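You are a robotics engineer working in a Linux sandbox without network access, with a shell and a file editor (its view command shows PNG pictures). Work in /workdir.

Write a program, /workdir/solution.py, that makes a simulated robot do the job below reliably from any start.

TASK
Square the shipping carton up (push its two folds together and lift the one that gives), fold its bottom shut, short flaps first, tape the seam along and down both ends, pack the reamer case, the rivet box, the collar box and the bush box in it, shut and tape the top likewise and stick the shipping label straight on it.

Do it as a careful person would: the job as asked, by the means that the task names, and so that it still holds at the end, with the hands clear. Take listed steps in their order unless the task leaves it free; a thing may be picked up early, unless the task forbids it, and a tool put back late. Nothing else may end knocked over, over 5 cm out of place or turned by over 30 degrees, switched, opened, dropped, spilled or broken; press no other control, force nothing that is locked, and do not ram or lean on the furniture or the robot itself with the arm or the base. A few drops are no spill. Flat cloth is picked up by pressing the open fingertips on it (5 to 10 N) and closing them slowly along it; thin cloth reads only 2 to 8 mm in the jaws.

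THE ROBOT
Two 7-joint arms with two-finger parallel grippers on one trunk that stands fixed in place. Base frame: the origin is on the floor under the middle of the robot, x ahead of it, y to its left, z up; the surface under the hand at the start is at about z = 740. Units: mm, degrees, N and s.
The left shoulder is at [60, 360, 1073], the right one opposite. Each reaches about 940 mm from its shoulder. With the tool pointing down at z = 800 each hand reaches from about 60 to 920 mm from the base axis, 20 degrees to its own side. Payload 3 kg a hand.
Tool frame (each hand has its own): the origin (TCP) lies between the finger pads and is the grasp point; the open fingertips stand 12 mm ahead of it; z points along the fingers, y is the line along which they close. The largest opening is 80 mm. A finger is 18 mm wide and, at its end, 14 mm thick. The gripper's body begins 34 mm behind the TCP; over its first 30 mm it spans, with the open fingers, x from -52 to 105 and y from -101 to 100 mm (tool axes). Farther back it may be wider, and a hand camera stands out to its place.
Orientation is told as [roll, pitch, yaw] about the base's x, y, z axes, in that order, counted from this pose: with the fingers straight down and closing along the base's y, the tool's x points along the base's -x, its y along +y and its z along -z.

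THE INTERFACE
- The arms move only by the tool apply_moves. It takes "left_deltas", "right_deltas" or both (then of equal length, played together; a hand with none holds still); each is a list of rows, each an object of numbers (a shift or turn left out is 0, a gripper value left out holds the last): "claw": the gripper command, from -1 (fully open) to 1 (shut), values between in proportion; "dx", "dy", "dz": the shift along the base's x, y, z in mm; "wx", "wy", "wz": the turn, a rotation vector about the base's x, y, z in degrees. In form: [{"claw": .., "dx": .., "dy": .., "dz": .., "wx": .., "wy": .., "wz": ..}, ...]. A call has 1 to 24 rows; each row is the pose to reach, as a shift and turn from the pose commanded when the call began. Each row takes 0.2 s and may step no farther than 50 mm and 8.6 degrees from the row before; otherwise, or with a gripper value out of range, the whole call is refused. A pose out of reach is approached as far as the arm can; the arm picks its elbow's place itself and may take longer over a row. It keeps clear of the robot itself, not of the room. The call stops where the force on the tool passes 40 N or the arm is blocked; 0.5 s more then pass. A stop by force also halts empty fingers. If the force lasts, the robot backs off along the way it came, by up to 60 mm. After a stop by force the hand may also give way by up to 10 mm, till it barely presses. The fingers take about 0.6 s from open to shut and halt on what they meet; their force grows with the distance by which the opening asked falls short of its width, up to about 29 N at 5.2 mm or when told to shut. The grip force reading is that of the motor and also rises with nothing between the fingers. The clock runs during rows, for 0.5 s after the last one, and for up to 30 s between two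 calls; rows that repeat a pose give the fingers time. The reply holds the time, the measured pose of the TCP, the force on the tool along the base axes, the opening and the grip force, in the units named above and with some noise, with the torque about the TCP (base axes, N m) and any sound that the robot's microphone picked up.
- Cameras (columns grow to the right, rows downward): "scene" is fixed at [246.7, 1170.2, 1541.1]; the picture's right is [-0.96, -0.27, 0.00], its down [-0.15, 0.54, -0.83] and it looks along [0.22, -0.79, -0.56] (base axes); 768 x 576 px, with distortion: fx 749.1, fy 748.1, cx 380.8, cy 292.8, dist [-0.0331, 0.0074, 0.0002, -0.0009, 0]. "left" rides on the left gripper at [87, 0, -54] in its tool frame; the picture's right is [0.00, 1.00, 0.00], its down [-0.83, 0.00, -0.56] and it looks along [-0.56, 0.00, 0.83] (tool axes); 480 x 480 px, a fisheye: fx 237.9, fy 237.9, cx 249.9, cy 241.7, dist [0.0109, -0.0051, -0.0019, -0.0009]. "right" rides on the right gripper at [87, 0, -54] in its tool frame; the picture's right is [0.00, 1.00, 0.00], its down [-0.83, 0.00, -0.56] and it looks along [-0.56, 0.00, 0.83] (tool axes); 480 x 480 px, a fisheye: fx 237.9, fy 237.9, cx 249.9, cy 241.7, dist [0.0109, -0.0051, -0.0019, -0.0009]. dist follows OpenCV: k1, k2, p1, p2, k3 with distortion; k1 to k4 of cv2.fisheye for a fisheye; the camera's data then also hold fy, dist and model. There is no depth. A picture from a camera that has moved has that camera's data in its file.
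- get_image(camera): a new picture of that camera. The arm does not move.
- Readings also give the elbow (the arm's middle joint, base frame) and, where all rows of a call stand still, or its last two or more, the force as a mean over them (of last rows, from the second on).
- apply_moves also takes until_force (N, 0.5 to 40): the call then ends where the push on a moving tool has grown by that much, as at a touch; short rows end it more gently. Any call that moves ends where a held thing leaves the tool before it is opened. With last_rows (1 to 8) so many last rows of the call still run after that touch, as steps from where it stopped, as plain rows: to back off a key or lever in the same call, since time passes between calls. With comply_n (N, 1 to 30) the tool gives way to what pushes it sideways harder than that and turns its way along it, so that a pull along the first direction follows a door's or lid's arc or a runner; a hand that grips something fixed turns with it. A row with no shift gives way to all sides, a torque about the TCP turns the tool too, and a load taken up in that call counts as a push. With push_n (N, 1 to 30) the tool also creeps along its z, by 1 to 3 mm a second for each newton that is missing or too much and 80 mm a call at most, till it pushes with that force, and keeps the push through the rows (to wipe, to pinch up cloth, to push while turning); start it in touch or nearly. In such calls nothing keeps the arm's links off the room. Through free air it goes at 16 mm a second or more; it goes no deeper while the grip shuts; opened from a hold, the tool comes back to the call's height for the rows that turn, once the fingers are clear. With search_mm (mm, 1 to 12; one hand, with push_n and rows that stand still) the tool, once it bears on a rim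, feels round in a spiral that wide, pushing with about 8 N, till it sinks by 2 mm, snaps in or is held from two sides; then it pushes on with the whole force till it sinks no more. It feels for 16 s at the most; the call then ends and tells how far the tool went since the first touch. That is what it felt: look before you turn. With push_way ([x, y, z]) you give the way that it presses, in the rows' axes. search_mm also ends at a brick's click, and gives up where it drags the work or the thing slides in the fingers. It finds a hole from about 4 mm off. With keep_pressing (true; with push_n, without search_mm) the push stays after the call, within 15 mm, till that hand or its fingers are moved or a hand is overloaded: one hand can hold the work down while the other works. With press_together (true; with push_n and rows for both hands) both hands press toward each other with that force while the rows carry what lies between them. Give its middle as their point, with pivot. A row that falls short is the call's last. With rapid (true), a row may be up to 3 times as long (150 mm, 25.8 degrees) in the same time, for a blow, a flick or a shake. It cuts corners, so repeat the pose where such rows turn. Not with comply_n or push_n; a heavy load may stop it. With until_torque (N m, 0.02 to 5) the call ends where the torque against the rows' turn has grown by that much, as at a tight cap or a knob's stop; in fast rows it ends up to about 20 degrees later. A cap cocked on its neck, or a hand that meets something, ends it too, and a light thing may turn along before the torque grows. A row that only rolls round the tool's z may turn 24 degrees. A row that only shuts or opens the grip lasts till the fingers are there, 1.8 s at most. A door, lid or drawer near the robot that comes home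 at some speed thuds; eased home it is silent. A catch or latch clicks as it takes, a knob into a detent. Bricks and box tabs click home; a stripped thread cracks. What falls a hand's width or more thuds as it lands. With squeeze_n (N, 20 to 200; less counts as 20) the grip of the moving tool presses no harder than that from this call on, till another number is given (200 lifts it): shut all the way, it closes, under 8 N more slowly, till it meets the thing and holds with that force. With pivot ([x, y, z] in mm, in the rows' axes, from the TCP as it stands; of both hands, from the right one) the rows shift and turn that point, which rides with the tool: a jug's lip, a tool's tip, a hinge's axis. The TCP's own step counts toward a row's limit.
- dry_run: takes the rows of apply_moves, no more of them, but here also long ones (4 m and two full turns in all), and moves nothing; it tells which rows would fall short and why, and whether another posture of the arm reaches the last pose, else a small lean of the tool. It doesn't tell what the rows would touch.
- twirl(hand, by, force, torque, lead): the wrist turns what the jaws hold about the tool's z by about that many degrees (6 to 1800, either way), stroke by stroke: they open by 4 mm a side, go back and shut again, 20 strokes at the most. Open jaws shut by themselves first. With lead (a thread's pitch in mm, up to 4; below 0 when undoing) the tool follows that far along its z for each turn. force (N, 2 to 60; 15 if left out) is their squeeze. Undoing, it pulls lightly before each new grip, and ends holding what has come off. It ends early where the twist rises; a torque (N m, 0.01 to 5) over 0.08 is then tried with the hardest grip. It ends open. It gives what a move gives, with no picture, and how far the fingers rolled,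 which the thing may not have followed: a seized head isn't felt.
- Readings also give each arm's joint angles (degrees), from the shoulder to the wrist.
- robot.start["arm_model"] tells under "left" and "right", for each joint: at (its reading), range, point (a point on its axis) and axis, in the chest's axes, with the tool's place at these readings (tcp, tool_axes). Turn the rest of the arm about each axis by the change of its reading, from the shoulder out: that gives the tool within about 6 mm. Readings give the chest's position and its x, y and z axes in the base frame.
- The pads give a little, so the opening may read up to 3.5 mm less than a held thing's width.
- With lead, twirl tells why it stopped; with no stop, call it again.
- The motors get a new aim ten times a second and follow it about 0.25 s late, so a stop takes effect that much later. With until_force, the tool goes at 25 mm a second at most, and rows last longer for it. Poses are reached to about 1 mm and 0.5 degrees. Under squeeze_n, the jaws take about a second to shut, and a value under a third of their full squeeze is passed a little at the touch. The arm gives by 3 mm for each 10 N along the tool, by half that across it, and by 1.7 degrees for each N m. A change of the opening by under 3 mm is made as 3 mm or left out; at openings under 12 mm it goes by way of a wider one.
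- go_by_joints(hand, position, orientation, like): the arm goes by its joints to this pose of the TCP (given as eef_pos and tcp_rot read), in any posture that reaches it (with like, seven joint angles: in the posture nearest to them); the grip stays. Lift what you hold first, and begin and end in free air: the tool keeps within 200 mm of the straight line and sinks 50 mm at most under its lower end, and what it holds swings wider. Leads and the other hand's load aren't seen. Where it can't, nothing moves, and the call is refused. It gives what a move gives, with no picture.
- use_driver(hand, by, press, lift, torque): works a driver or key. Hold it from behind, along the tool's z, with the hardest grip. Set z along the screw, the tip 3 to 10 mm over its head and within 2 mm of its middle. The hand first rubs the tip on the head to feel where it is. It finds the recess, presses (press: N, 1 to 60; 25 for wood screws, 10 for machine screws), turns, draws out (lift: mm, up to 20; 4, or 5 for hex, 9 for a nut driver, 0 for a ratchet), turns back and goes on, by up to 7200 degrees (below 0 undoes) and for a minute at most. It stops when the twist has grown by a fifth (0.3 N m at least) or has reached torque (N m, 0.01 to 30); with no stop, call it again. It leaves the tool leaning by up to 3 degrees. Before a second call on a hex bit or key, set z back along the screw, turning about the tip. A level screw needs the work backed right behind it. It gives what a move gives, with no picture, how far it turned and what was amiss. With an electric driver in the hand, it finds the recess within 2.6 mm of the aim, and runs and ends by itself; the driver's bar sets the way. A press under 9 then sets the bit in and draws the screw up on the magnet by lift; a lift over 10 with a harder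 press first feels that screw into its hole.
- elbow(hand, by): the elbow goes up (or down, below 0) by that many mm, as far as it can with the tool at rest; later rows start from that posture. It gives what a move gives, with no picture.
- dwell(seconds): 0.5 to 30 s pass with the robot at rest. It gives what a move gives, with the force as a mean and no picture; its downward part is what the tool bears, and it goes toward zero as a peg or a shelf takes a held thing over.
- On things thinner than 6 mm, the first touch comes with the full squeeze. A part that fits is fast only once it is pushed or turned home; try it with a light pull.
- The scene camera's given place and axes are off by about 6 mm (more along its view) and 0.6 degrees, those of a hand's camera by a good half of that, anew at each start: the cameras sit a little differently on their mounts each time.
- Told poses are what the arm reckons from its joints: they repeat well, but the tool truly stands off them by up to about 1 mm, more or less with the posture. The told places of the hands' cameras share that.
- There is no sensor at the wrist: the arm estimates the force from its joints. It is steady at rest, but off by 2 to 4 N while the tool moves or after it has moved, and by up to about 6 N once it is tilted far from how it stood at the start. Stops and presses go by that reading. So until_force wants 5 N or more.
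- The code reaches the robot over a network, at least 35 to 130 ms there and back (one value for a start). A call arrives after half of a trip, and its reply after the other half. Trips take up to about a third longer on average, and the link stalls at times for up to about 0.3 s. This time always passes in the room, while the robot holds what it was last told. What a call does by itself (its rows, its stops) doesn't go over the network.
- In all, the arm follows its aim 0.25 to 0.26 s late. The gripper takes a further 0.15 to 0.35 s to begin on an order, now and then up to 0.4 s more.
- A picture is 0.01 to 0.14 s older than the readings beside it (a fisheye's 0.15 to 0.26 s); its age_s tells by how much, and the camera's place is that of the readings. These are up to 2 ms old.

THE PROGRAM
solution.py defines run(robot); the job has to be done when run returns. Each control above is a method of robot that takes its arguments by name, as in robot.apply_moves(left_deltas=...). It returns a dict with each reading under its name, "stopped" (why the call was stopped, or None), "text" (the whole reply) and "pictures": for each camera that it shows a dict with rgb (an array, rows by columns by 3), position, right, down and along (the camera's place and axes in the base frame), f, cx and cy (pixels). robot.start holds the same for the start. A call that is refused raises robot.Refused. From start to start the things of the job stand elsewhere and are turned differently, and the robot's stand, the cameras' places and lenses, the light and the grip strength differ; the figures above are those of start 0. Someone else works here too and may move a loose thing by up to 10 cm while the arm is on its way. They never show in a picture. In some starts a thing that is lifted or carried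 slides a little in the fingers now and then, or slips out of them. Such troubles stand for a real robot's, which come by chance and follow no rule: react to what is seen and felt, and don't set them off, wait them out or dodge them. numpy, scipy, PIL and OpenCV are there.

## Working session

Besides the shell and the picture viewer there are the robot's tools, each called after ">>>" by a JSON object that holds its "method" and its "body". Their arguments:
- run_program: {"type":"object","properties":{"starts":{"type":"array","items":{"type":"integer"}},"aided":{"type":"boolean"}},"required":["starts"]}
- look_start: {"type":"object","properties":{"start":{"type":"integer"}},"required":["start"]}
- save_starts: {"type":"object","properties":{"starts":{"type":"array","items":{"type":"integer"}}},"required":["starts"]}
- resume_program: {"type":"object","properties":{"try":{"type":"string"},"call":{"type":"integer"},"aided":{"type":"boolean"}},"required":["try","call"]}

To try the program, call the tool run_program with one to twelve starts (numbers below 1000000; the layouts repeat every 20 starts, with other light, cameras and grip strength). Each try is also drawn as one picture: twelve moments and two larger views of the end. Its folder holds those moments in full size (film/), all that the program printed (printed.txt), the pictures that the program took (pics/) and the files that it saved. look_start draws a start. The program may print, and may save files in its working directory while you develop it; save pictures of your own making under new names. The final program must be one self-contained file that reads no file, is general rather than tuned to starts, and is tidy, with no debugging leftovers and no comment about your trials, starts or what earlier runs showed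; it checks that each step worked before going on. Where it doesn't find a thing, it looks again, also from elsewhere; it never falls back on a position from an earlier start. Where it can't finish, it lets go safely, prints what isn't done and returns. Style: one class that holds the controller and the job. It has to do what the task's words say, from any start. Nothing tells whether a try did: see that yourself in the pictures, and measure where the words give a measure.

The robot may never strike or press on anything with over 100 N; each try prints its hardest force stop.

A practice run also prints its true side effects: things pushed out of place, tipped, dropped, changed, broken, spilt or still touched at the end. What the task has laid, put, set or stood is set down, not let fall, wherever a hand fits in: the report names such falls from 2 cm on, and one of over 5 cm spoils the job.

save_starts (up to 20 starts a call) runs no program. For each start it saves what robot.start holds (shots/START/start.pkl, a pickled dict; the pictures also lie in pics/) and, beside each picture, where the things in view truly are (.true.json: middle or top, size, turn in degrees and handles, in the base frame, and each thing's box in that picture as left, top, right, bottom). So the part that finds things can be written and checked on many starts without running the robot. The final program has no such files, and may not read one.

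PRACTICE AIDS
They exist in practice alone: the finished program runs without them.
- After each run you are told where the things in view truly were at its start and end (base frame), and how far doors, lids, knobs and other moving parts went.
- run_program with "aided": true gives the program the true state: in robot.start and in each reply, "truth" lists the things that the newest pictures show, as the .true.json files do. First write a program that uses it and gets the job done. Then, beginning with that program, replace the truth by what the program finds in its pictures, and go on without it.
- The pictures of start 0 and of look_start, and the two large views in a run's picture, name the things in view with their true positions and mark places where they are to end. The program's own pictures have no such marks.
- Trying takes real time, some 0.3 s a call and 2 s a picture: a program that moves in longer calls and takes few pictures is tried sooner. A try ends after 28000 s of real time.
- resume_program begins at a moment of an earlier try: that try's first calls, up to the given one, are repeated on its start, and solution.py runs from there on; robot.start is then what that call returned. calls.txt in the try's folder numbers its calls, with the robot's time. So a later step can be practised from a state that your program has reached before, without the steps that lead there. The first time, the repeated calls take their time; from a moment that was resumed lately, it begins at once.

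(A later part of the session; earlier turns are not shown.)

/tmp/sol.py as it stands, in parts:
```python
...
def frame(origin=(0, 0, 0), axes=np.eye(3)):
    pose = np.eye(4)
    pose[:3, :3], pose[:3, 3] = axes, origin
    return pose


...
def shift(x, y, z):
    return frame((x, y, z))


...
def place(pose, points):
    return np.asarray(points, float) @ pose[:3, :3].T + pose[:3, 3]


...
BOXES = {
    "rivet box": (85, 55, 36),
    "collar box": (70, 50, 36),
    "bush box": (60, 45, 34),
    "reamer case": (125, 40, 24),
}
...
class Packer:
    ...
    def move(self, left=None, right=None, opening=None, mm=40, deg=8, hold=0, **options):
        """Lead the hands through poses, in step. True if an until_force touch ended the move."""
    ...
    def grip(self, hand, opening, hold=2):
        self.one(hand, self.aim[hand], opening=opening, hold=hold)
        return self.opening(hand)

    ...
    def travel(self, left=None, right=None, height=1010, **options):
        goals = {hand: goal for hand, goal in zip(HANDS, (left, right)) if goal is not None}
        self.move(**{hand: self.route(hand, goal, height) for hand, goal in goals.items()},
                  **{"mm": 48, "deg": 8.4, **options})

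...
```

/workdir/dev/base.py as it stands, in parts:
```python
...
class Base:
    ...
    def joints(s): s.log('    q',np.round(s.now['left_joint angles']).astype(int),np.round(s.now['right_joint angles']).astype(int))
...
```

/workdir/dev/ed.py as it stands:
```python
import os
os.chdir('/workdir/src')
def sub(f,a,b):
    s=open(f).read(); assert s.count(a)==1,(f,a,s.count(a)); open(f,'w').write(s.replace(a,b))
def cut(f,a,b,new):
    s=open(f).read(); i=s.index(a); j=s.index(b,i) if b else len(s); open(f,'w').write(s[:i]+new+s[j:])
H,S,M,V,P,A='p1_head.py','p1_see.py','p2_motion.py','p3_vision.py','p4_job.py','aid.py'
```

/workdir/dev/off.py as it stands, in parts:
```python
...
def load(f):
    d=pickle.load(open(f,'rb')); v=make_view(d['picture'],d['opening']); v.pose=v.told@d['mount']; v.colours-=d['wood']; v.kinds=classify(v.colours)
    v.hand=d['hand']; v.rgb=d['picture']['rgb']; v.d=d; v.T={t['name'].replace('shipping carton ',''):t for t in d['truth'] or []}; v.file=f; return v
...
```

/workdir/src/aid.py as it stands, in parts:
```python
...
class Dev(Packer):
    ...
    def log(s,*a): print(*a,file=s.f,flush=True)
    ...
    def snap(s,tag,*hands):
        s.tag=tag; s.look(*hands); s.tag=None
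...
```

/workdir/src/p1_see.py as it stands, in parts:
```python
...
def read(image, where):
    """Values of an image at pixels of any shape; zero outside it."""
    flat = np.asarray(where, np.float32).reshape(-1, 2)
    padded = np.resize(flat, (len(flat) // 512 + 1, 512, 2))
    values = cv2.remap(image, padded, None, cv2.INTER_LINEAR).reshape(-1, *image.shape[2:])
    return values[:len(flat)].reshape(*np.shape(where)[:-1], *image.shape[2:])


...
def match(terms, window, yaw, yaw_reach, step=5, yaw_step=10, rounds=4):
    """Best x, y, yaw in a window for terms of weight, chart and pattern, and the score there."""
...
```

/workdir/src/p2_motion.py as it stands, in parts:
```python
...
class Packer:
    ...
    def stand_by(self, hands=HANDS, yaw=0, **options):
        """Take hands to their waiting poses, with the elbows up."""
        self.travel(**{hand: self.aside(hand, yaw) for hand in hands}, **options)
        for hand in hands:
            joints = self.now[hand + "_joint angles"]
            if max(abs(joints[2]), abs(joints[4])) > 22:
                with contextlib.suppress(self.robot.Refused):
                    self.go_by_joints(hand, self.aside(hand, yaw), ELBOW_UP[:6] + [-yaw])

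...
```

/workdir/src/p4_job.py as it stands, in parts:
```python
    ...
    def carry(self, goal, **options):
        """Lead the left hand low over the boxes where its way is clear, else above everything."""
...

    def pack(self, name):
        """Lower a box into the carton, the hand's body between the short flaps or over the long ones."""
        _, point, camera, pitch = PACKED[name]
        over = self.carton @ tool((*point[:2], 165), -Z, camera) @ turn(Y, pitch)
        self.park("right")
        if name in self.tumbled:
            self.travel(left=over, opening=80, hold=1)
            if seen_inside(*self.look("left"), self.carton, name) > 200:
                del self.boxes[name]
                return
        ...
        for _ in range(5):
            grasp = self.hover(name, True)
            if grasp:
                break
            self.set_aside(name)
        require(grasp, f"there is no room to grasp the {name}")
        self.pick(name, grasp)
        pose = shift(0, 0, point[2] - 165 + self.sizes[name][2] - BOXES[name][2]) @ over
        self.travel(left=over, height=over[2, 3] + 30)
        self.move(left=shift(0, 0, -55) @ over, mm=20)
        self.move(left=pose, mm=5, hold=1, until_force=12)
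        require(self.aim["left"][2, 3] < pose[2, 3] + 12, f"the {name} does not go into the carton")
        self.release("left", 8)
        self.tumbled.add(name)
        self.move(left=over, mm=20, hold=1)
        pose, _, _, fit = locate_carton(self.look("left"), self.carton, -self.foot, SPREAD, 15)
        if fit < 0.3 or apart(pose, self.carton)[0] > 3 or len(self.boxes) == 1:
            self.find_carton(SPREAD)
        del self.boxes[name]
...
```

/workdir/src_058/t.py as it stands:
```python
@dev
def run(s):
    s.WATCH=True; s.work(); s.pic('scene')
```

```bash
cd /workdir; ./ctx 086_start119 6 8 200; echo; ./ctx 086_start114 6 3 200; grep -h "out of reach" runs/086_start114/log.txt | head -3 | cut -c1-300; ./sm 086 "NOT FOUND|Traceback|Error|LABELEND" 20 | cut -c1-200
```

```text
 CARTON [518.5 23.5] yaw -89.7 moved 4 flaps [0 -4 2 0] shear -1 fit 0.45; err [0.5 -0. ] Bb=0 Bt=0 ltf=0 lw=92 rbf=0 rtf=0
STEP stand_up #51
#52 t=126.5 stand_by L [480 380 1061] [0 0 -90] F[0 0 1] o52 R [480 -299 1060] [0 0 90] F[0 0 0] o52 
#53 t=128.1 go_by_joints L [480 381 1060] [0 0 -90] F[1 1 1] o52 
#54 t=131.1 tip_over L [517 177 845] [45 -35 -119] F[3 0 0] o52 R [519 -130 846] [-44 -36 120] F[-2 0 -1] o52 
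#55 t=131.9 tip_over L [516 166 845] [45 -35 -119] F[3 2 0] o52 R [519 -130 846] [-44 -36 120] F[-1 0 -2] o52 right hand out of reach, approached as far as the arm can: row 1 (row 1: joint 1, 7 at its
MISHAP a pose is out of reach 
#65 t=143.7 go_by_joints L [480 381 1060] [0 0 -50] F[2 0 0] o72 
#67 t=151.7 go_by_joints R [480 -300 1060] [0 0 50] F[-1 1 0] o72 
#68 t=155.3 find_carton L [643 148 1019] [0 -18 -135] F[1 0 1] o72 R [393 -101 1019] [0 -18 45] F[-1 0 1] o72 
 CARTON [518.8 23.3] yaw -89.8 moved 0 flaps [0 -4 2 0] shear -1 fit 0.45; err [0.8 -0.2] Bb=0 Bt=0 lbf=0 ltf=0 lw=92 rbf=0 rtf=0
#71 t=160.3 stand_by L [480 380 1060] [0 0 -90] F[0 -2 1] o52 R [480 -300 1060] [0 0 90] F[1 -1 0] o52 
#72 t=163.2 tip_over L [517 176 845] [45 -36 -120] F[3 0 -1] o52 R [518 -130 845] [-45 -35 120] F[-2 -1 -2] o52 
#73 t=164.5 tip_over L [517 156 844] [45 -36 -120] F[3 1 -1] o52 R [518 -110 845] [-45 -35 120] F[-1 -2 -2] o52 
#74 t=166.7 tip_over L [517 146 845] [44 -35 -119] F[2 9 1] o52 R [518 -100 845] [-45 -35 120] F[-2 -10 -1] o52 
--
#204 t=443.2 pick L [351 407 799] [-10 0 -131] F[2 0 1] o76 
#205 t=444.8 pick L [351 406 780] [-10 0 -131] F[1 0 1] o76 
#206 t=446.6 pick L [351 406 780] [-10 0 -131] F[1 0 1] o60g28 
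#207 t=447.7 pick L [351 407 824] [-10 0 -131] F[1 1 -2] o60g29 
#208 t=453.1 pack L [472 155 988] [-2 3 26] F[2 1 -2] o60g29 
#209 t=456.0 pack L [520 54 960] [0 6 89] F[2 0 1] o0g22 stopped in row 9 (left hand): the held thing left the tool; the commanded pose is now the measured one heard: thud
MISHAP stopped in row 9 (left hand): the held thing left the tool 
#219 t=468.3 go_by_joints L [480 380 1060] [0 0 -50] F[2 0 1] o20 
#221 t=471.4 go_by_joints R [480 -299 1059] [0 0 50] F[-1 0 0] o80 
#222 t=475.0 find_carton L [644 165 993] [0 -18 -135] F[2 -1 0] o20 R [395 -85 993] [0 -18 45] F[-1 0 0] o80 
 CARTON [524.6 42.5] yaw -0.8 moved 6 flaps [-50 -46 0 2] shear -1 fit 0.44; err [-0.4 -0. ] Bt=-48 ftf=-49 ltf=0 lw=88 rbf=90 rtf=0
#225 t=479.9 park R [419 -540 1100] [0 0 0] F[0 1 0] o80 
#226 t=485.2 pack L [546 76 1010] [-2 4 49] F[2 1 0] o80 
#227 t=487.4 pack L [525 57 958] [0 6 89] F[1 -1 1] o80 
STEP ('collar box',) #228

 SEEN rivet box [576.1 225.4 776. ] 78.4 fit [0.95] err [-1.9 -0.6] -0.6 tilt 0
#52 t=98.9 pick L [576 225 796] [5 0 -102] F[2 -1 1] o71 
#53 t=100.9 pick L [576 225 771] [5 0 -102] F[1 0 2] o71 
#54 t=102.7 pick L [576 225 771] [5 0 -102] F[1 0 2] o56g27 
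#55 t=103.8 pick L [576 226 816] [5 0 -102] F[1 -1 -1] o56g27 
#56 t=107.6 set_down L [333 304 804] [0 0 -90] F[2 0 0] o56g27 left hand out of reach, approached as far as the arm can: row 8 (row 8: joint 4 at its end (1 is at the shoulder); short by 17.0 mm and 0
MISHAP a pose is out of reach 
#62 t=114.7 set_down L [576 225 788] [0 0 -102] F[0 0 -1] o56g27 
#63 t=116.5 set_down L [577 225 773] [0 0 -102] F[1 -1 0] o56g27 stopped in row 6 (left hand): the force on the tool changed by as much as was asked; the commanded pose now lies on the row's line, as 
#64 t=117.9 set_down L [577 225 773] [0 0 -102] F[1 -1 2] o70 
#56 t=107.6 set_down L [333 304 804] [  0   0 -90] F[2 0 0] M[0.04, 0.24, -0.02] o56g27 Q[ -83   -4  107  174   40    7 -105]  left hand out of reach, approached as far as the arm can: row 8 (row 8: joint 4 at its end (1 is at the shoulder); short by 17.0 mm and 0.0 degrees)
MISHAP a pose is out of reach 
== 086_start100  t=803 The carton is packed
 LABELEND [-0.5 0.5 0. ] 0.5 0.62
== 086_start101  t=834 The carton is packed
 LABELEND [4. -9.9 0. ] -1.6 0.7
 LABELEND [-0.1 -0.7 0. ] 0.6 0.7
== 086_start105  t=794 The carton is packed
 LABELEND [-0.9 -0. 0. ] -0.4 0.58
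== 086_start106  t=927 Trouble: stopped in 
 LABELEND [2. 1.5 0. ] -0.4 0.59
== 086_start108  t=929 Trouble: stopped in 
 LABELEND [-5.3 2.3 0. ] -1.8 0.6
 LABELEND [0.6 0.4 0. ] -0.4 0.59
== 086_start109  t=803 The carton is packed
 LABELEND [1.5 1.5 0. ] -1.6 0.6
 LABELEND [1.5 0.9 0. ] 0.8 0.6
== 086_start112  t=842 Trouble: the fingers
 LABELEND [1.5 1.2 0. ] -0.6 0.63
== 086_start113  t=849 The carton is packed
 LABELEND [0.2 2.5 0. ] -1.0 0.61
== 086_start114  t=889 Trouble: a pose is o
 LABELEND [-1.2 1.6 0. ] -1.2 0.59
== 086_start117  t=820 The carton is packed
 LABELEND [2. 4. 0.] -0.4 0.62
== 086_start119  t=813 Trouble: a pose is o
 LABELEND [2.2 2.9 0. ] -0.6 0.56
== 086_start121  t=820 The carton is packed
 LABELEND [2.3 -17.2 0. ] -10.2 0.48
 LABELEND [1.6 -0.9 0. ] 1.3 0.51
```

View /workdir/runs/086_start119/film.png

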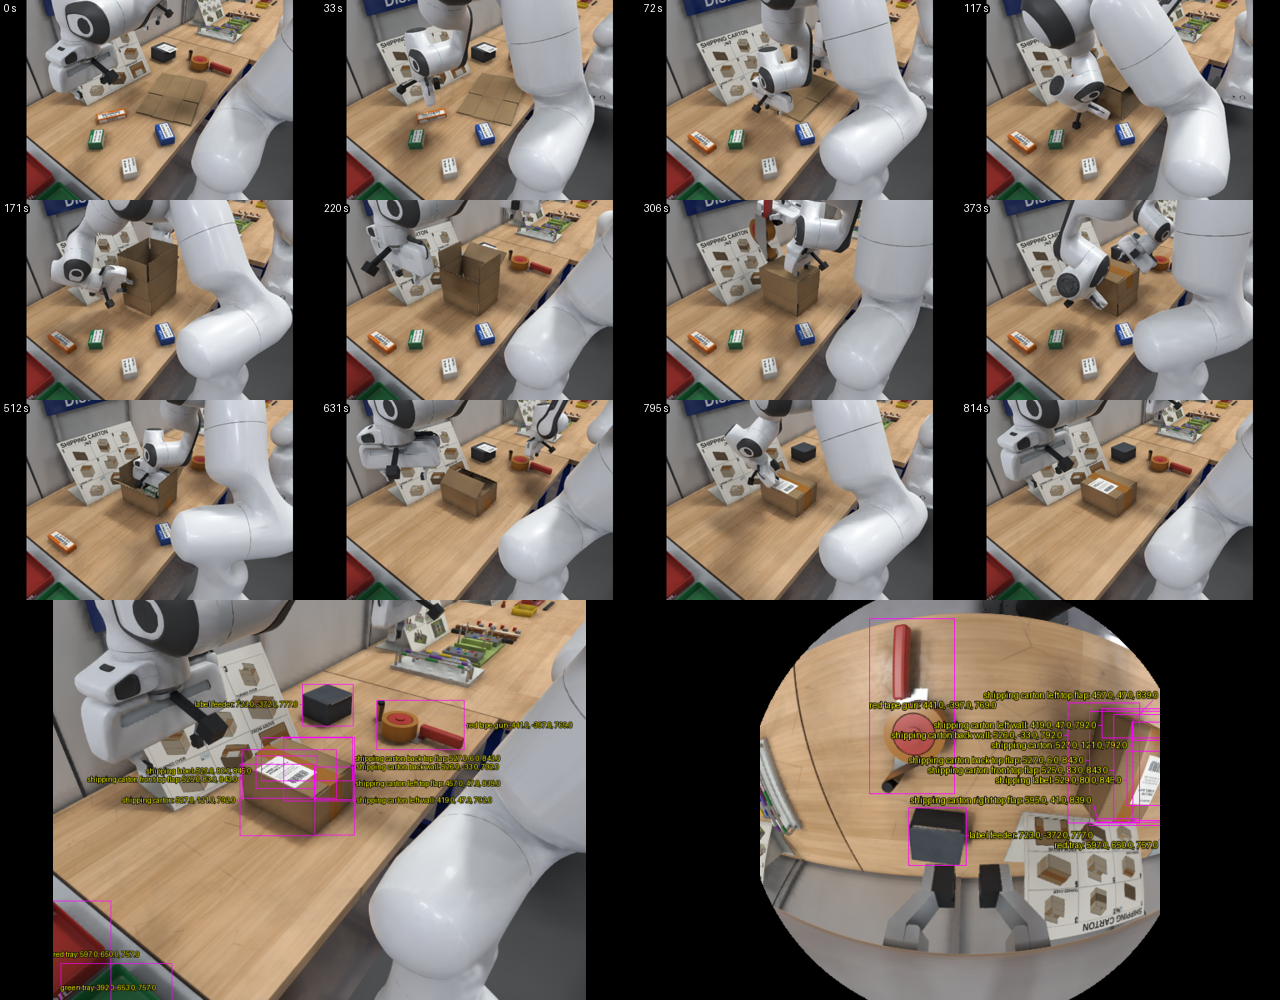

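```bash
cd /workdir; cat dev/off.py; cat dev/st.py; ls runs/086_start119/*.pkl | sed 's/.*\///' | awk -F_ '$2>=200 && $2<=300' | tr '\n' ' '; python3 - <<'E'
import pickle,glob,cv2,numpy as np
T=[]
for f in sorted(glob.glob('/workdir/runs/086_start119/v_*.pkl')):
    v=pickle.load(open(f,'rb'))
    if 210<=v['n']<=290 and (v['tag'] in('pack','mishap') and v['hand']=='left' or v['n'] in(223,224)):
        im=v['picture']['rgb'][...,::-1].copy(); cv2.putText(im,f"{v['n']} {v['tag']}",(5,25),0,.8,(0,0,255),2); T.append(im)
        print(v['n'],[(t['name'],t['centre'],t.get('yaw'),t.get('tilt')) for t in v['truth'] if 'box' in t['name'] or 'case' in t['name']])
while len(T)%3: T.append(T[0]*0)
cv2.imwrite('/tmp/a.png',np.vstack([np.hstack(T[i:i+3]) for i in range(0,len(T),3)]))
E
```

```text
import sys,glob,json,pickle,time,os,numpy as np
sys.path.insert(0,'/workdir/dev')
import lay
from PIL import Image
np.set_printoptions(precision=2,suppress=True,linewidth=200)
src=''.join(open(f).read() for f in sorted(glob.glob('/workdir/src/p[1-4]*.py')))
exec(compile(src,'sol','exec'))
def picture(path):
    c=json.load(open(path.replace('.png','.json'))); c['rgb']=np.array(Image.open(path).convert('RGB')); return c
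def survey_views(k,mount=None):
    out=[]; wood={}
    for i,f in enumerate(lay.pics(k)):
        h='left' if 'left' in f else 'right'; p=picture(f)
        v=make_view(p,0 if i<2 else 80); v.hand=h; v.rgb=p['rgb']; out.append(v)
        if h not in wood: wood[h]=wood_colour(v)
        v.colours-=wood[h]; v.kinds=classify(v.colours)
        if mount: v.pose=v.told@mount[h]
    return out
def mont(ims,cols,path='/tmp/a.png'):
    ims=[np.dstack([i]*3) if i.ndim==2 else i for i in ims]
    h=max(i.shape[0] for i in ims); w=max(i.shape[1] for i in ims)
    W=np.zeros((h*((len(ims)+cols-1)//cols),w*cols,3),np.uint8)
    for n,i in enumerate(ims): W[n//cols*h:n//cols*h+i.shape[0],n%cols*w:n%cols*w+i.shape[1]]=np.clip(i,0,255)
    Image.fromarray(W).save(path)
def load(f):
    d=pickle.load(open(f,'rb')); v=make_view(d['picture'],d['opening']); v.pose=v.told@d['mount']; v.colours-=d['wood']; v.kinds=classify(v.colours)
    v.hand=d['hand']; v.rgb=d['picture']['rgb']; v.d=d; v.T={t['name'].replace('shipping carton ',''):t for t in d['truth'] or []}; v.file=f; return v
def loads(run,pat): return [load(f) for f in sorted(glob.glob(f'/workdir/runs/{run}/v_*_{pat}_*.pkl'))]
def tagged(v,im=None):
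    im=np.ascontiguousarray(np.clip(v.rgb if im is None else im,0,255).astype(np.uint8)); cv2.putText(im,os.path.basename(v.file)[2:-4],(4,14),0,.5,(255,255,0)); return im
# usage: st.py RUN N 'body'  -> src/r.py
import sys,glob,pickle,base64
f=[f for f in sorted(glob.glob(f'/workdir/runs/{sys.argv[1]}/state_*.pkl')) if int(f[-8:-4])<=int(sys.argv[2])][-1]; print(f)
open('/workdir/src/r.py','w').write(f"STATE={base64.b64encode(open(f,'rb').read())!r}\n@dev\ndef run(s):\n    s.restore(); s.n={sys.argv[2]}\n    {sys.argv[3]}\n")
import os; os.system('/workdir/src/mk r.py')
v_203_hover_left.pkl v_211_mishap_left.pkl v_212_mishap_right.pkl v_223_find_carton_left.pkl v_224_find_carton_right.pkl v_228_pack_left.pkl v_232_hover_left.pkl v_242_pack_left.pkl v_246_hover_left.pkl v_256_pack_left.pkl v_260_hover_left.pkl v_270_pack_left.pkl v_272_find_carton_left.pkl v_273_find_carton_right.pkl v_290_find_carton_left.pkl v_291_find_carton_right.pkl v_294_hover_gun_right.pkl v_298_gun_grip_right.pkl v_300_gun_grip_right.pkl 211 [('reamer case', [629.0, 456.0, 752.0], 0.0, 0), ('rivet box', [332.0, 197.0, 758.0], -38.0, 0), ('collar box', [526.0, 371.0, 758.0], -50.0, 0), ('bush box', [599.0, 79.0, 765.0], -178.0, 179)]
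223 [('reamer case', [629.0, 456.0, 752.0], 0.0, 0), ('rivet box', [332.0, 197.0, 758.0], -38.0, 0), ('collar box', [526.0, 371.0, 758.0], -50.0, 0), ('bush box', [599.0, 79.0, 765.0], -178.0, 179)]
224 [('reamer case', [629.0, 456.0, 752.0], 0.0, 0), ('rivet box', [332.0, 197.0, 758.0], -38.0, 0), ('collar box', [526.0, 371.0, 758.0], -50.0, 0), ('bush box', [599.0, 79.0, 765.0], -178.0, 179)]
228 [('reamer case', [629.0, 456.0, 752.0], 0.0, 0), ('rivet box', [332.0, 197.0, 758.0], -38.0, 0), ('collar box', [526.0, 371.0, 758.0], -50.0, 0), ('bush box', [599.0, 79.0, 765.0], -178.0, 179)]
242 [('reamer case', [629.0, 456.0, 752.0], 0.0, 0), ('rivet box', [332.0, 197.0, 758.0], -38.0, 0), ('collar box', [524.0, 16.0, 767.0], 180.0, 1), ('bush box', [599.0, 79.0, 765.0], -178.0, 179)]
256 [('reamer case', [532.0, 16.0, 797.0], -1.0, 1), ('rivet box', [332.0, 197.0, 758.0], -38.0, 0), ('collar box', [524.0, 16.0, 767.0], 180.0, 1), ('bush box', [599.0, 79.0, 765.0], -178.0, 179)]
270 [('reamer case', [531.0, 17.0, 797.0], -1.0, 1), ('rivet box', [522.0, 81.0, 766.0], 1.0, 1), ('collar box', [523.0, 18.0, 767.0], 179.0, 1), ('bush box', [599.0, 81.0, 765.0], -180.0, 179)]
```

View /tmp/a.png

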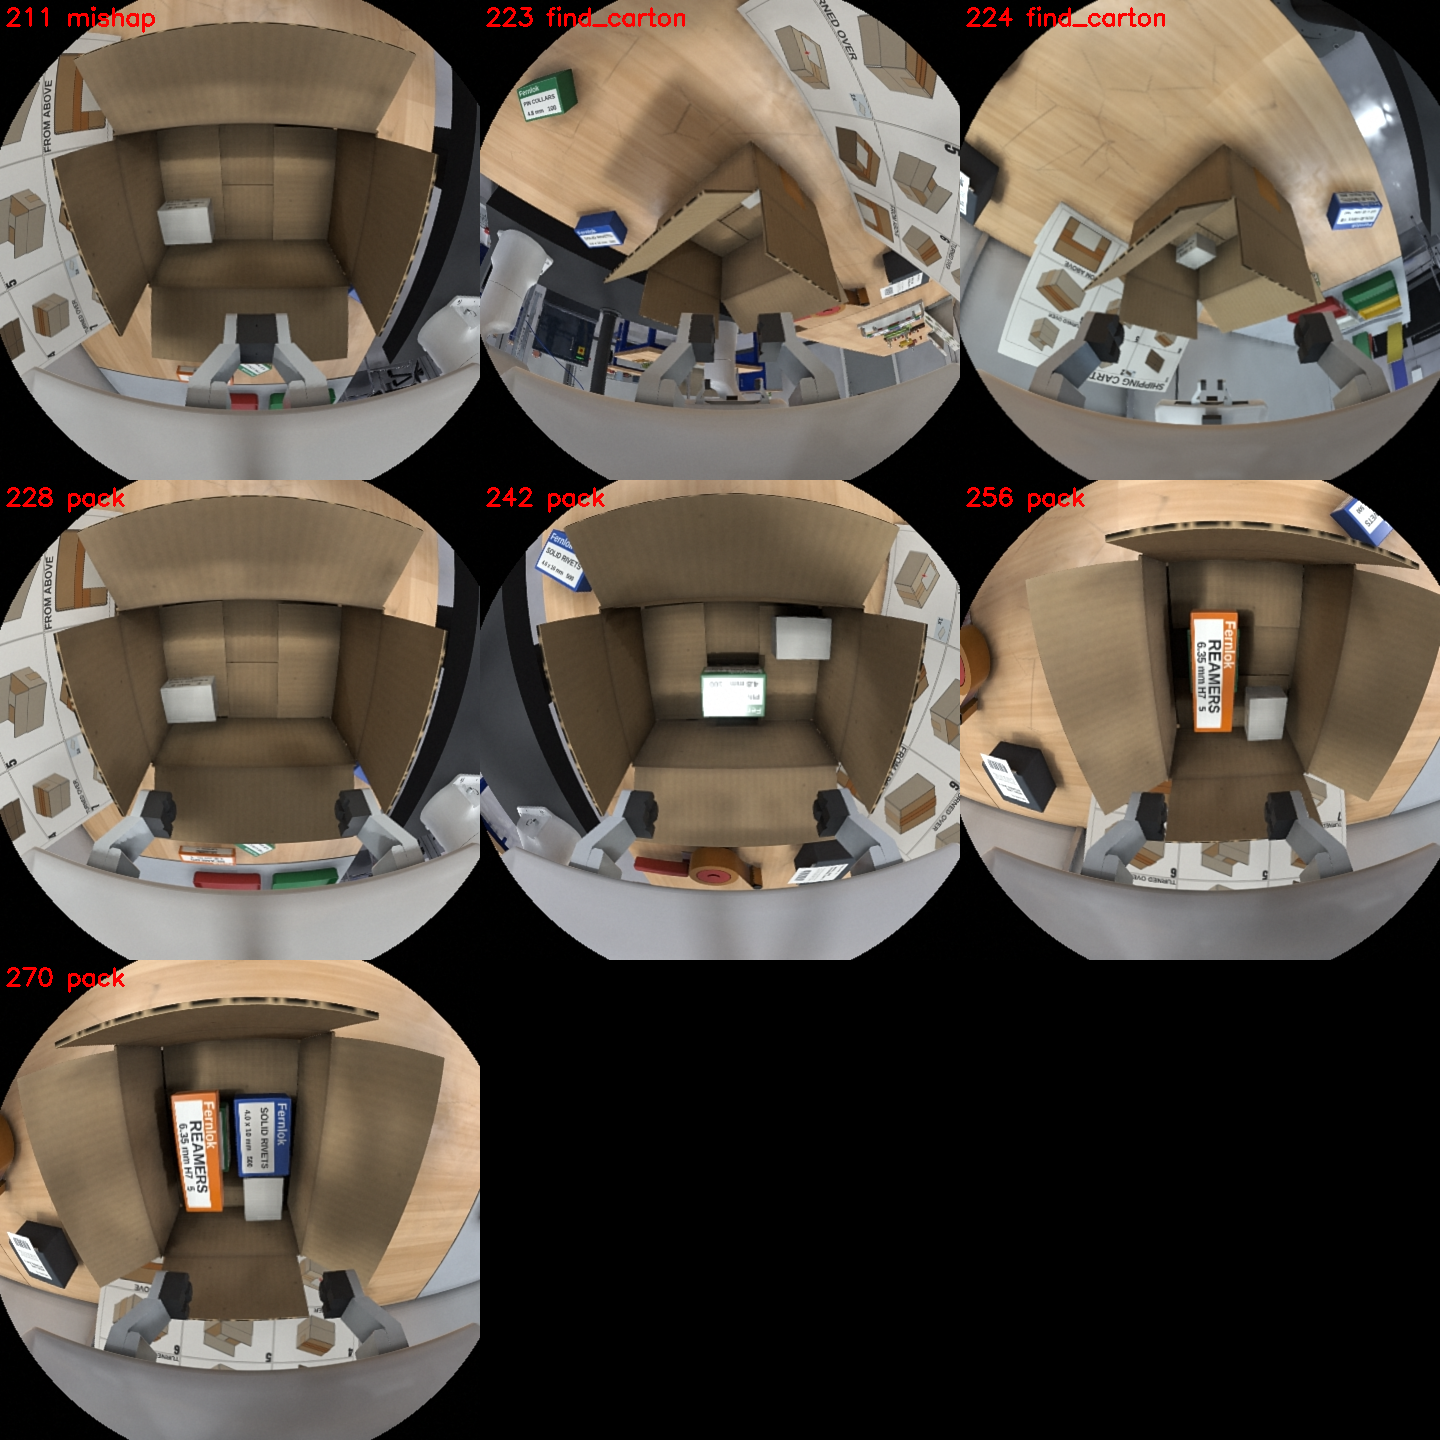

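```bash
cd /workdir; grep -E "^#(4[5-9]|5[0-5]) " runs/086_start119/log.txt | sed 's/M\[[^]]*\]//g; s/F\[[^]]*\]//g; s/  */ /g; s/\[ /[/g' | cut -c1-330; grep -E "^#(71|72|73) " runs/086_start119/log.txt | sed 's/M\[[^]]*\]//g; s/F\[[^]]*\]//g; s/  */ /g; s/\[ /[/g' | cut -c1-330; ./lg 086_start114 170 | grep -A32 "^#56 " | grep -v let_go; cat dev/d4.py | head -40
```

```text
#45 t=110.4 square L [520 39 937] [0 -23 -90] o60 Q[9 10 24 132 30 30 -83] R [521 -130 885] [0 -17 90] o60 Q[22 11 3 138 34 28 -94] 
#46 t=115.0 square L [519 158 760] [0 -37 -90] o60 Q[-18 36 36 133 62 18 -139] R [520 -92 897] [0 0 90] o60 Q[34 13 -3 131 1 36 -60] 
#47 t=116.9 square R [521 -146 893] [0 0 90] o60 Q[30 10 -5 136 1 34 -66] 
#48 t=118.7 square L [520 183 761] [0 -37 -90] o60 Q[-20 35 35 134 61 20 -140] 
#49 t=122.1 find_carton L [645 152 1018] [0 -18 -135] o60 Q[-15 24 35 98 3 70 -118] R [395 -97 1018] [0 -18 45] o60 Q[33 -24 5 158 9 28 -14] 
#52 t=126.5 stand_by L [480 380 1061] [0 0 -90] o52 Q[-30 -24 26 143 12 59 -102] R [480 -299 1060] [0 0 90] o52 Q[28 -22 -19 142 -8 59 -75] 
#53 t=128.1 go_by_joints L [480 381 1060] [0 0 -90] o52 Q[0 -21 -2 143 -1 58 -92] 
#54 t=131.1 tip_over L [517 177 845] [45 -35 -119] o52 Q[34 15 -19 144 120 45 -199] R [519 -130 846] [-44 -36 120] o52 Q[163 -21 -143 139 123 30 -209] 
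#55 t=131.9 tip_over L [516 166 845] [45 -35 -119] o52 Q[35 16 -18 144 121 44 -199] R [519 -130 846] [-44 -36 120] o52 Q[163 -21 -143 139 123 29 -209] right hand out of reach, approached as far as the arm can: row 1 (row 1: joint 1, 7 at its end (1 is at the shoulder); short by 11.0 mm and 1.0 degrees)
#71 t=160.3 stand_by L [480 380 1060] [0 0 -90] o52 Q[1 -21 -4 143 -2 58 -92] R [480 -300 1060] [0 0 90] o52 Q[13 -21 -5 142 -2 59 -80] 
#72 t=163.2 tip_over L [517 176 845] [45 -36 -120] o52 Q[36 16 -21 144 120 46 -199] R [518 -130 845] [-45 -35 120] o52 Q[52 19 -31 142 126 46 -196] 
#73 t=164.5 tip_over L [517 156 844] [45 -36 -120] o52 Q[38 16 -20 143 122 45 -199] R [518 -110 845] [-45 -35 120] o52 Q[54 20 -29 140 128 44 -196] 
#56 t=107.6 set_down L [333 304 804] [0 0 -90] F[2 0 0] o56g27 left hand out of reach, approached as far as the arm can: row 8 (row 8: joint 4 at its end (1 is at the sho
MISHAP a pose is out of reach 
#57 PIC scene fbf=0.0 ftf=0.0 lbf=0.0 ltf=0.0 lw=2.0
#62 t=114.7 set_down L [576 225 788] [0 0 -102] F[0 0 -1] o56g27 
#63 t=116.5 set_down L [577 225 773] [0 0 -102] F[1 -1 0] o56g27 stopped in row 6 (left hand): the force on the tool changed by as much as was asked; the commanded pose n
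#64 t=117.9 set_down L [577 225 773] [0 0 -102] F[1 -1 2] o70 
#65 t=119.3 set_down L [576 226 861] [0 0 -101] F[1 0 -1] o70 
#71 t=129.6 go_by_joints L [480 409 1059] [0 0 -50] F[1 -1 1] o80 
#73 t=132.9 go_by_joints R [480 -271 1060] [0 0 50] F[-1 0 1] o80 
#74 t=135.2 stand_by L [480 409 1060] [0 0 0] F[2 0 1] o80 R [480 -271 1060] [0 0 0] F[-1 0 0] o80 
 SEEN rivet box [574.9 225. 776. ] 79.0 fit [0.72] err [-1.1 -1. ] 0.0 tilt 0
 SEEN collar box [678.5 407.3 776. ] 0.0 fit [0.78] err [-1.5 -1.7] 0.0 tilt 0
 SEEN bush box [391. 408.2 774. ] 0.0 fit [0.86] err [-2. -0.8] 0.0 tilt 0
 SEEN reamer case [528.5 407.2 764. ] 0.0 fit [0.65] err [-1.5 -2.8] -1.0 tilt 0
#77 t=138.6 park R [420 -540 1100] [0 0 0] F[-1 0 0] o80 
#78 t=143.1 hover L [575 225 861] [5 0 -101] F[0 0 1] o71 
 SEEN rivet box [574.1 226.2 776. ] 78.4 fit [0.95] err [-1.9 0.2] -0.6 tilt 0
#80 t=146.4 pick L [574 227 797] [5 0 -101] F[1 -1 2] o71 
#81 t=148.3 pick L [574 226 771] [5 0 -101] F[1 0 1] o71 
#82 t=150.1 pick L [574 226 771] [5 0 -102] F[0 -1 1] o56g27 
#83 t=151.3 pick L [574 226 816] [5 0 -102] F[2 -2 -2] o56g26 
#84 t=155.6 set_down L [333 304 788] [0 0 -90] F[2 0 -2] o56g27 
#85 t=157.3 set_down L [333 304 774] [0 0 -90] F[0 0 -1] o56g27 stopped in row 6 (left hand): the force on the tool changed by as much as was asked; the commanded pose no
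#86 t=159.1 set_down L [333 304 774] [0 0 -90] F[0 0 1] o70 
#87 t=160.5 set_down L [333 304 861] [0 0 -90] F[-1 -1 0] o70 
from off import *
D=pickle.load(open('scenes.pkl','rb'))
class R:
    start={h+k:v for h in HANDS for k,v in (('_eef_pos',[400,0,1000]),('_tcp_rot',[0,0,0]))}
def setup(k):
    import copy; s=Packer(R); s.__dict__.update(copy.deepcopy(D[k])); s.choose_spot(); return s
class Stop(Exception): pass
def fake(s):
    s.aim['left']=s.aside('left'); s.H=[]
    def travel(left=None,right=None,height=0,**k):
        if left is not None: s.aim['left']=left; s.H.append(round(height))
    def move(left=None,right=None,**k):
        if left is not None: s.aim['left']=left if isinstance(left,np.ndarray) else left[-1]
        return k.get('until_force')==7
    s.travel,s.move=travel,move; s.look=lambda *a:[]; s.find_box=lambda *a,**k:None; s.stand_by=s.check_neighbours=lambda *a,**k:None
    s.opening=lambda h:s.w
    op=s.pick
    def pick(n,g): s.w=g.span; s.out.append(f'{n[:3]} {g.room:.0f}'); return op(n,g)
    s.pick=pick; s.grip=lambda *a:s.w; s.out=[]
    def drag(h,n,p,f): s.out.append(f"DRAG {n[:3]} {p[0][:2,3].round()}->{p[-1][:2,3].round()}")
    s.drag=drag
if __name__=='__main__':
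  for k in range(20):
    s=setup(k); t=time.time(); fake(s)
    try: s.make_room()
    except Trouble as e: s.out.append(str(e))
    print(k,s.out,'| pack room',[round(s.best_grasp(n,True).room) for n in s.boxes],[h for h in s.H if h>900 and h!=1060],f'{time.time()-t:.1f}s')
```

```bash
cd /workdir; cat > dev/j2.py <<'E'
import re,glob,sys,numpy as np,collections
LO=np.array([-164,-99,-164,6,-164,-33,-209]);HI=np.array([164,99,164,174,164,179,119])
R=collections.defaultdict(list)
for d in sorted(sum((glob.glob(f'/workdir/runs/{a}_*') for a in sys.argv[1:]),[])):
    step=None; cnt=collections.Counter()
    for l in open(d+'/log.txt'):
        if l.startswith('STEP'): step=l.split()[1].strip("(',)")
        m=re.match(r'#(\d+) t=\S+ (\S+)',l)
        if not m: continue
        for h,q in re.findall(r'([LR]) \[[^Q]*Q\[([^]]*)\]',l):
            q=np.array(q.split(),int); mg=np.minimum(q-LO,HI-q)
            for j in range(7):
                if mg[j]<(4 if j!=3 else 2): R[(step,m[2],h,j+1)].append(d[-3:]+'#'+m[1])
for k,v in sorted(R.items()): print(k,len(v),len({x[:3] for x in v}),v[:5])
E
python3 dev/j2.py 085 086; grep -h "out of reach" runs/08[56]*/log.txt | grep "^#" | sed 's/M\[[^]]*\]//g; s/F\[[^]]*\]//g; s/Q\[[^]]*\]//g; s/  */ /g; s/\[ /[/g; s/approached as far as the arm can//; s/(1 is at the shoulder)//' | cut -c1-220 | head -20
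```

```text
('bush', 'let_go', 'L', 7) 3 1 ['119#213', '119#214', '119#215']
('bush', 'pack', 'L', 7) 24 12 ['102#212', '102#213', '103#215', '110#201', '115#279']
('set_upright', 'tip_over', 'R', 7) 3 1 ['114#228', '114#229', '114#230']
('square', 'let_go', 'L', 4) 1 1 ['114#60']
('square', 'set_down', 'L', 4) 1 1 ['114#56']
('stand_up', 'let_go', 'R', 1) 2 1 ['119#59', '119#62']
('stand_up', 'let_go', 'R', 7) 2 1 ['119#59', '119#62']
('stand_up', 'tip_over', 'L', 7) 5 2 ['114#119', '114#120', '117#90', '117#91', '117#92']
('stand_up', 'tip_over', 'R', 1) 2 1 ['119#54', '119#55']
('stand_up', 'tip_over', 'R', 7) 2 1 ['119#54', '119#55']
('tape', 'run_tape', 'R', 4) 6 3 ['116#153', 't52#147', 't52#148', 't52#149', '109#144']
#71 t=122.1 raise_elbow L [710 266 776] [0 0 0] o29 left hand out of reach, : row 1
#330 t=722.4 raise_elbow R [496 7 1080] [88 80 6] o22g42 right hand out of reach, : row 1
#56 t=107.6 set_down L [333 304 804] [0 0 -90] o56g27 left hand out of reach, : row 8 (row 8: joint 4 at its end ; short by 17.0 mm and 0.0 degrees)
#55 t=131.9 tip_over L [516 166 845] [45 -35 -119] o52 R [519 -130 846] [-44 -36 120] o52 right hand out of reach, : row 1 (row 1: joint 1, 7 at its end ; short by 11.0 mm and 1.0 degrees)
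```

```bash
cd /workdir; python3 - <<'E'
import pickle,glob,re
for d in sorted(glob.glob('runs/0[4-8]*')):
    try: L=open(d+'/log.txt').read().split('\n')
    except: continue
    for i,l in enumerate(L):
        m=re.match(r'#(\d+) t=\S+ (\S+) L \[([^]]*)\].*left hand\): the held thing left',l)
        if m:
            n=int(m[1]); fs=[f for f in sorted(glob.glob(d+'/v_*.pkl')) if n<int(f.split('v_')[1][:3])<n+25]
            out={}
            for f in fs:
                for t in pickle.load(open(f,'rb'))['truth'] or []:
                    if t['name'].endswith(('box','case')) and t.get('tilt',0)>3: out.setdefault(t['name'],(t['centre'],t['tilt']))
            print(d[5:],n,m[2],m[3],out)
E
```

```text
040_start8 31 set_down 366 294 830 {}
051_start33 31 pick 535 205 804 {}
051_start33 351 pick 477 363 824 {}
051_start38 32 set_down 603 249 830 {}
051_start38 53 pick 583 215 816 {}
053_start34 299 pick 551 313 824 {'bush box': ([476.0, 99.0, 762.0], 4)}
072_start46 249 pick 418 368 812 {}
072_start68 40 pick 508 269 813 {}
075_start47 196 pick 584 245 824 {}
078_start42 226 pack 739 412 959 {'collar box': ([741.0, 426.0, 765.0], 90)}
078_start42 286 pack 602 158 958 {'collar box': ([557.0, -14.0, 770.0], 90)}
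078_start49 201 pick 398 231 806 {}
078_start52 243 pick 353   0 805 {}
085_start107 43 pick 703 -22 803 {}
085_start107 66 set_down 709 265 776 {}
085_start107 323 pack 679 248 988 {}
085_start107 351 pick 703 299 824 {}
085_start115 19 pick 355 185 815 {}
085_start115 261 pick 520 302 822 {}
085_start118 20 set_down 538 338 830 {}
086_start106 31 pick 408 180 815 {}
086_start106 248 pack 713 400 988 {}
086_start108 31 pick 549 214 803 {}
086_start119 209 pack 520  54 960 {'bush box': ([599.0, 79.0, 765.0], 179)}
```

```bash
cd /workdir/dev; python3 - <<'E'
from ed import *
sub(M,"if max(abs(joints[2]), abs(joints[4])) > 22:","if abs(joints[2]) > 10 or abs(joints[4]) > 22:")
sub(P,"""        self.travel(left=over, height=over[2, 3] + 30)
        self.move(left=shift(0, 0, -55) @ over, mm=20)
""","""        self.bring_over(over)
""")
sub(P,"""    def pack(self, name):
""","""    def bring_over(self, over):
        \"\"\"Carry a box low to the carton's left side, then over the long flap to between the short ones.\"\"\"
        beside = frame(place(self.carton, (0, 250, 165)), over[:3, :3])
        self.carry(shift(0, 0, -95) @ beside)
        self.move(left=[beside, beside, over, over, shift(0, 0, -25) @ over, shift(0, 0, -55) @ over])

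    def pack(self, name):
""")
sub(A,"    first=0\n","""    DROP=None
    def bring_over(s,over):
        if not s.DROP: return super().bring_over(over)
        y,z=s.DROP.pop(0); beside=frame(place(s.carton,(0,250,165)),over[:3,:3]); s.carry(shift(0,0,-95)@beside)
        y0=place(np.linalg.inv(s.carton),over[:3,3])[1]; at=frame(place(s.carton,(0,max(y,y0),z)),over[:3,:3])
        s.move(left=[beside,beside,frame(place(s.carton,(0,max(y,y0),165)),over[:3,:3]),at]); s.grip('left',80,4); s.inside()
        raise RuntimeError('dropped on purpose')
    def inside(s):
        s.snap('inside','left'); inv=np.linalg.inv(s.carton)
        s.log('    INSIDE',*[f"{n[:4]} {place(inv,t['centre']).round()} yaw {t['yaw']:.0f} tilt {t['tilt']};" for n,t in s.fresh.items() if n in BOXES and np.abs(place(inv,t['centre'])[:2]).max()<160])
    first=0
""")
E
grep -n "STEP" ../runs/086_start100/log.txt ../runs/085_start110/log.txt | head -30; grep -h "g[0-9][0-9] " ../runs/085_start110/log.txt | head -2 | cut -c1-150
```

```text
../runs/086_start100/log.txt:1:STEP survey #0
../runs/086_start100/log.txt:12:STEP square #9
../runs/086_start100/log.txt:66:STEP stand_up #63
../runs/086_start100/log.txt:78:STEP swing_round #75
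../runs/086_start100/log.txt:89:STEP spread #86
../runs/086_start100/log.txt:96:STEP fold #93
../runs/086_start100/log.txt:113:STEP tape #110
../runs/086_start100/log.txt:163:STEP stow_gun #159
../runs/086_start100/log.txt:166:STEP lay_down #161
../runs/086_start100/log.txt:178:STEP set_upright #172
../runs/086_start100/log.txt:190:STEP spread #184
../runs/086_start100/log.txt:198:STEP ('bush box',) #192
../runs/086_start100/log.txt:213:STEP ('collar box',) #207
../runs/086_start100/log.txt:230:STEP ('reamer case',) #222
../runs/086_start100/log.txt:244:STEP ('rivet box',) #236
../runs/086_start100/log.txt:260:STEP fold #253
../runs/086_start100/log.txt:278:STEP tape #271
../runs/086_start100/log.txt:328:STEP stow_gun #320
../runs/086_start100/log.txt:331:STEP stick_label #322
../runs/086_start100/log.txt:358:STEP press_label #349
../runs/086_start100/log.txt:370:STEP stand_by #361
../runs/085_start110/log.txt:1:STEP survey #0
../runs/085_start110/log.txt:12:STEP square #9
../runs/085_start110/log.txt:67:STEP stand_up #63
../runs/085_start110/log.txt:78:STEP swing_round #74
../runs/085_start110/log.txt:88:STEP spread #84
../runs/085_start110/log.txt:95:STEP fold #91
../runs/085_start110/log.txt:112:STEP tape #108
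../runs/085_start110/log.txt:162:STEP stow_gun #157
../runs/085_start110/log.txt:165:STEP lay_down #159
#1 t=3.4 look_over L [ 535  230 1120] [ 0 19  0] F[1 1 2] M[-0.1, -0.08, -0.08] o0g24 Q[  4   0   9 108   4  90  12] R [ 535 -230 1121] [ 0 19  0] F[0
#18 t=39.8 pick L [420 273 770] [  0   0 -68] F[1 0 1] M[0.1, 0.04, 0.01] o55g36 Q[  9  16   2 159  -9   5 -48] 
```

```bash
cd /workdir/src; ls -la; wc -l p*.py aid.py t.py final.py; cat mk; cat final.py; cat t.py
```

```text
total 160
drwxr-xr-x  2 agent agent  4096 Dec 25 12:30 .
drwxr-xr-x 14 agent agent  4096 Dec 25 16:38 ..
-rw-r--r--  1 agent agent 10263 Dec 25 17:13 aid.py
-rw-r--r--  1 agent agent    43 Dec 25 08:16 final.py
-rw-r--r--  1 agent agent 18113 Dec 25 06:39 lay.py
-rwxr-xr-x  1 agent agent   117 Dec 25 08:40 mk
-rw-r--r--  1 agent agent  5602 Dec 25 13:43 p1_head.py
-rw-r--r--  1 agent agent 24710 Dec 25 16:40 p1_see.py
-rw-r--r--  1 agent agent  7503 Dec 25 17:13 p2_motion.py
-rw-r--r--  1 agent agent  5579 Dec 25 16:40 p3_vision.py
-rw-r--r--  1 agent agent 51152 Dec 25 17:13 p4_job.py
-rw-r--r--  1 agent agent  2211 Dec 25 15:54 r.py
-rw-r--r--  1 agent agent    46 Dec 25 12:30 t.py
   153 p1_head.py
   460 p1_see.py
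   154 p2_motion.py
   101 p3_vision.py
   947 p4_job.py
   160 aid.py
     3 t.py
     4 final.py
  1982 total
#!/bin/bash
cd /workdir/src; cat p[1-4]*.py aid.py ${1:-t.py} > ../solution.py; python3 -m py_compile ../solution.py


def run(robot):
    Packer(robot).work()
@dev
def run(s):
    s.work(); s.pic('scene')
```

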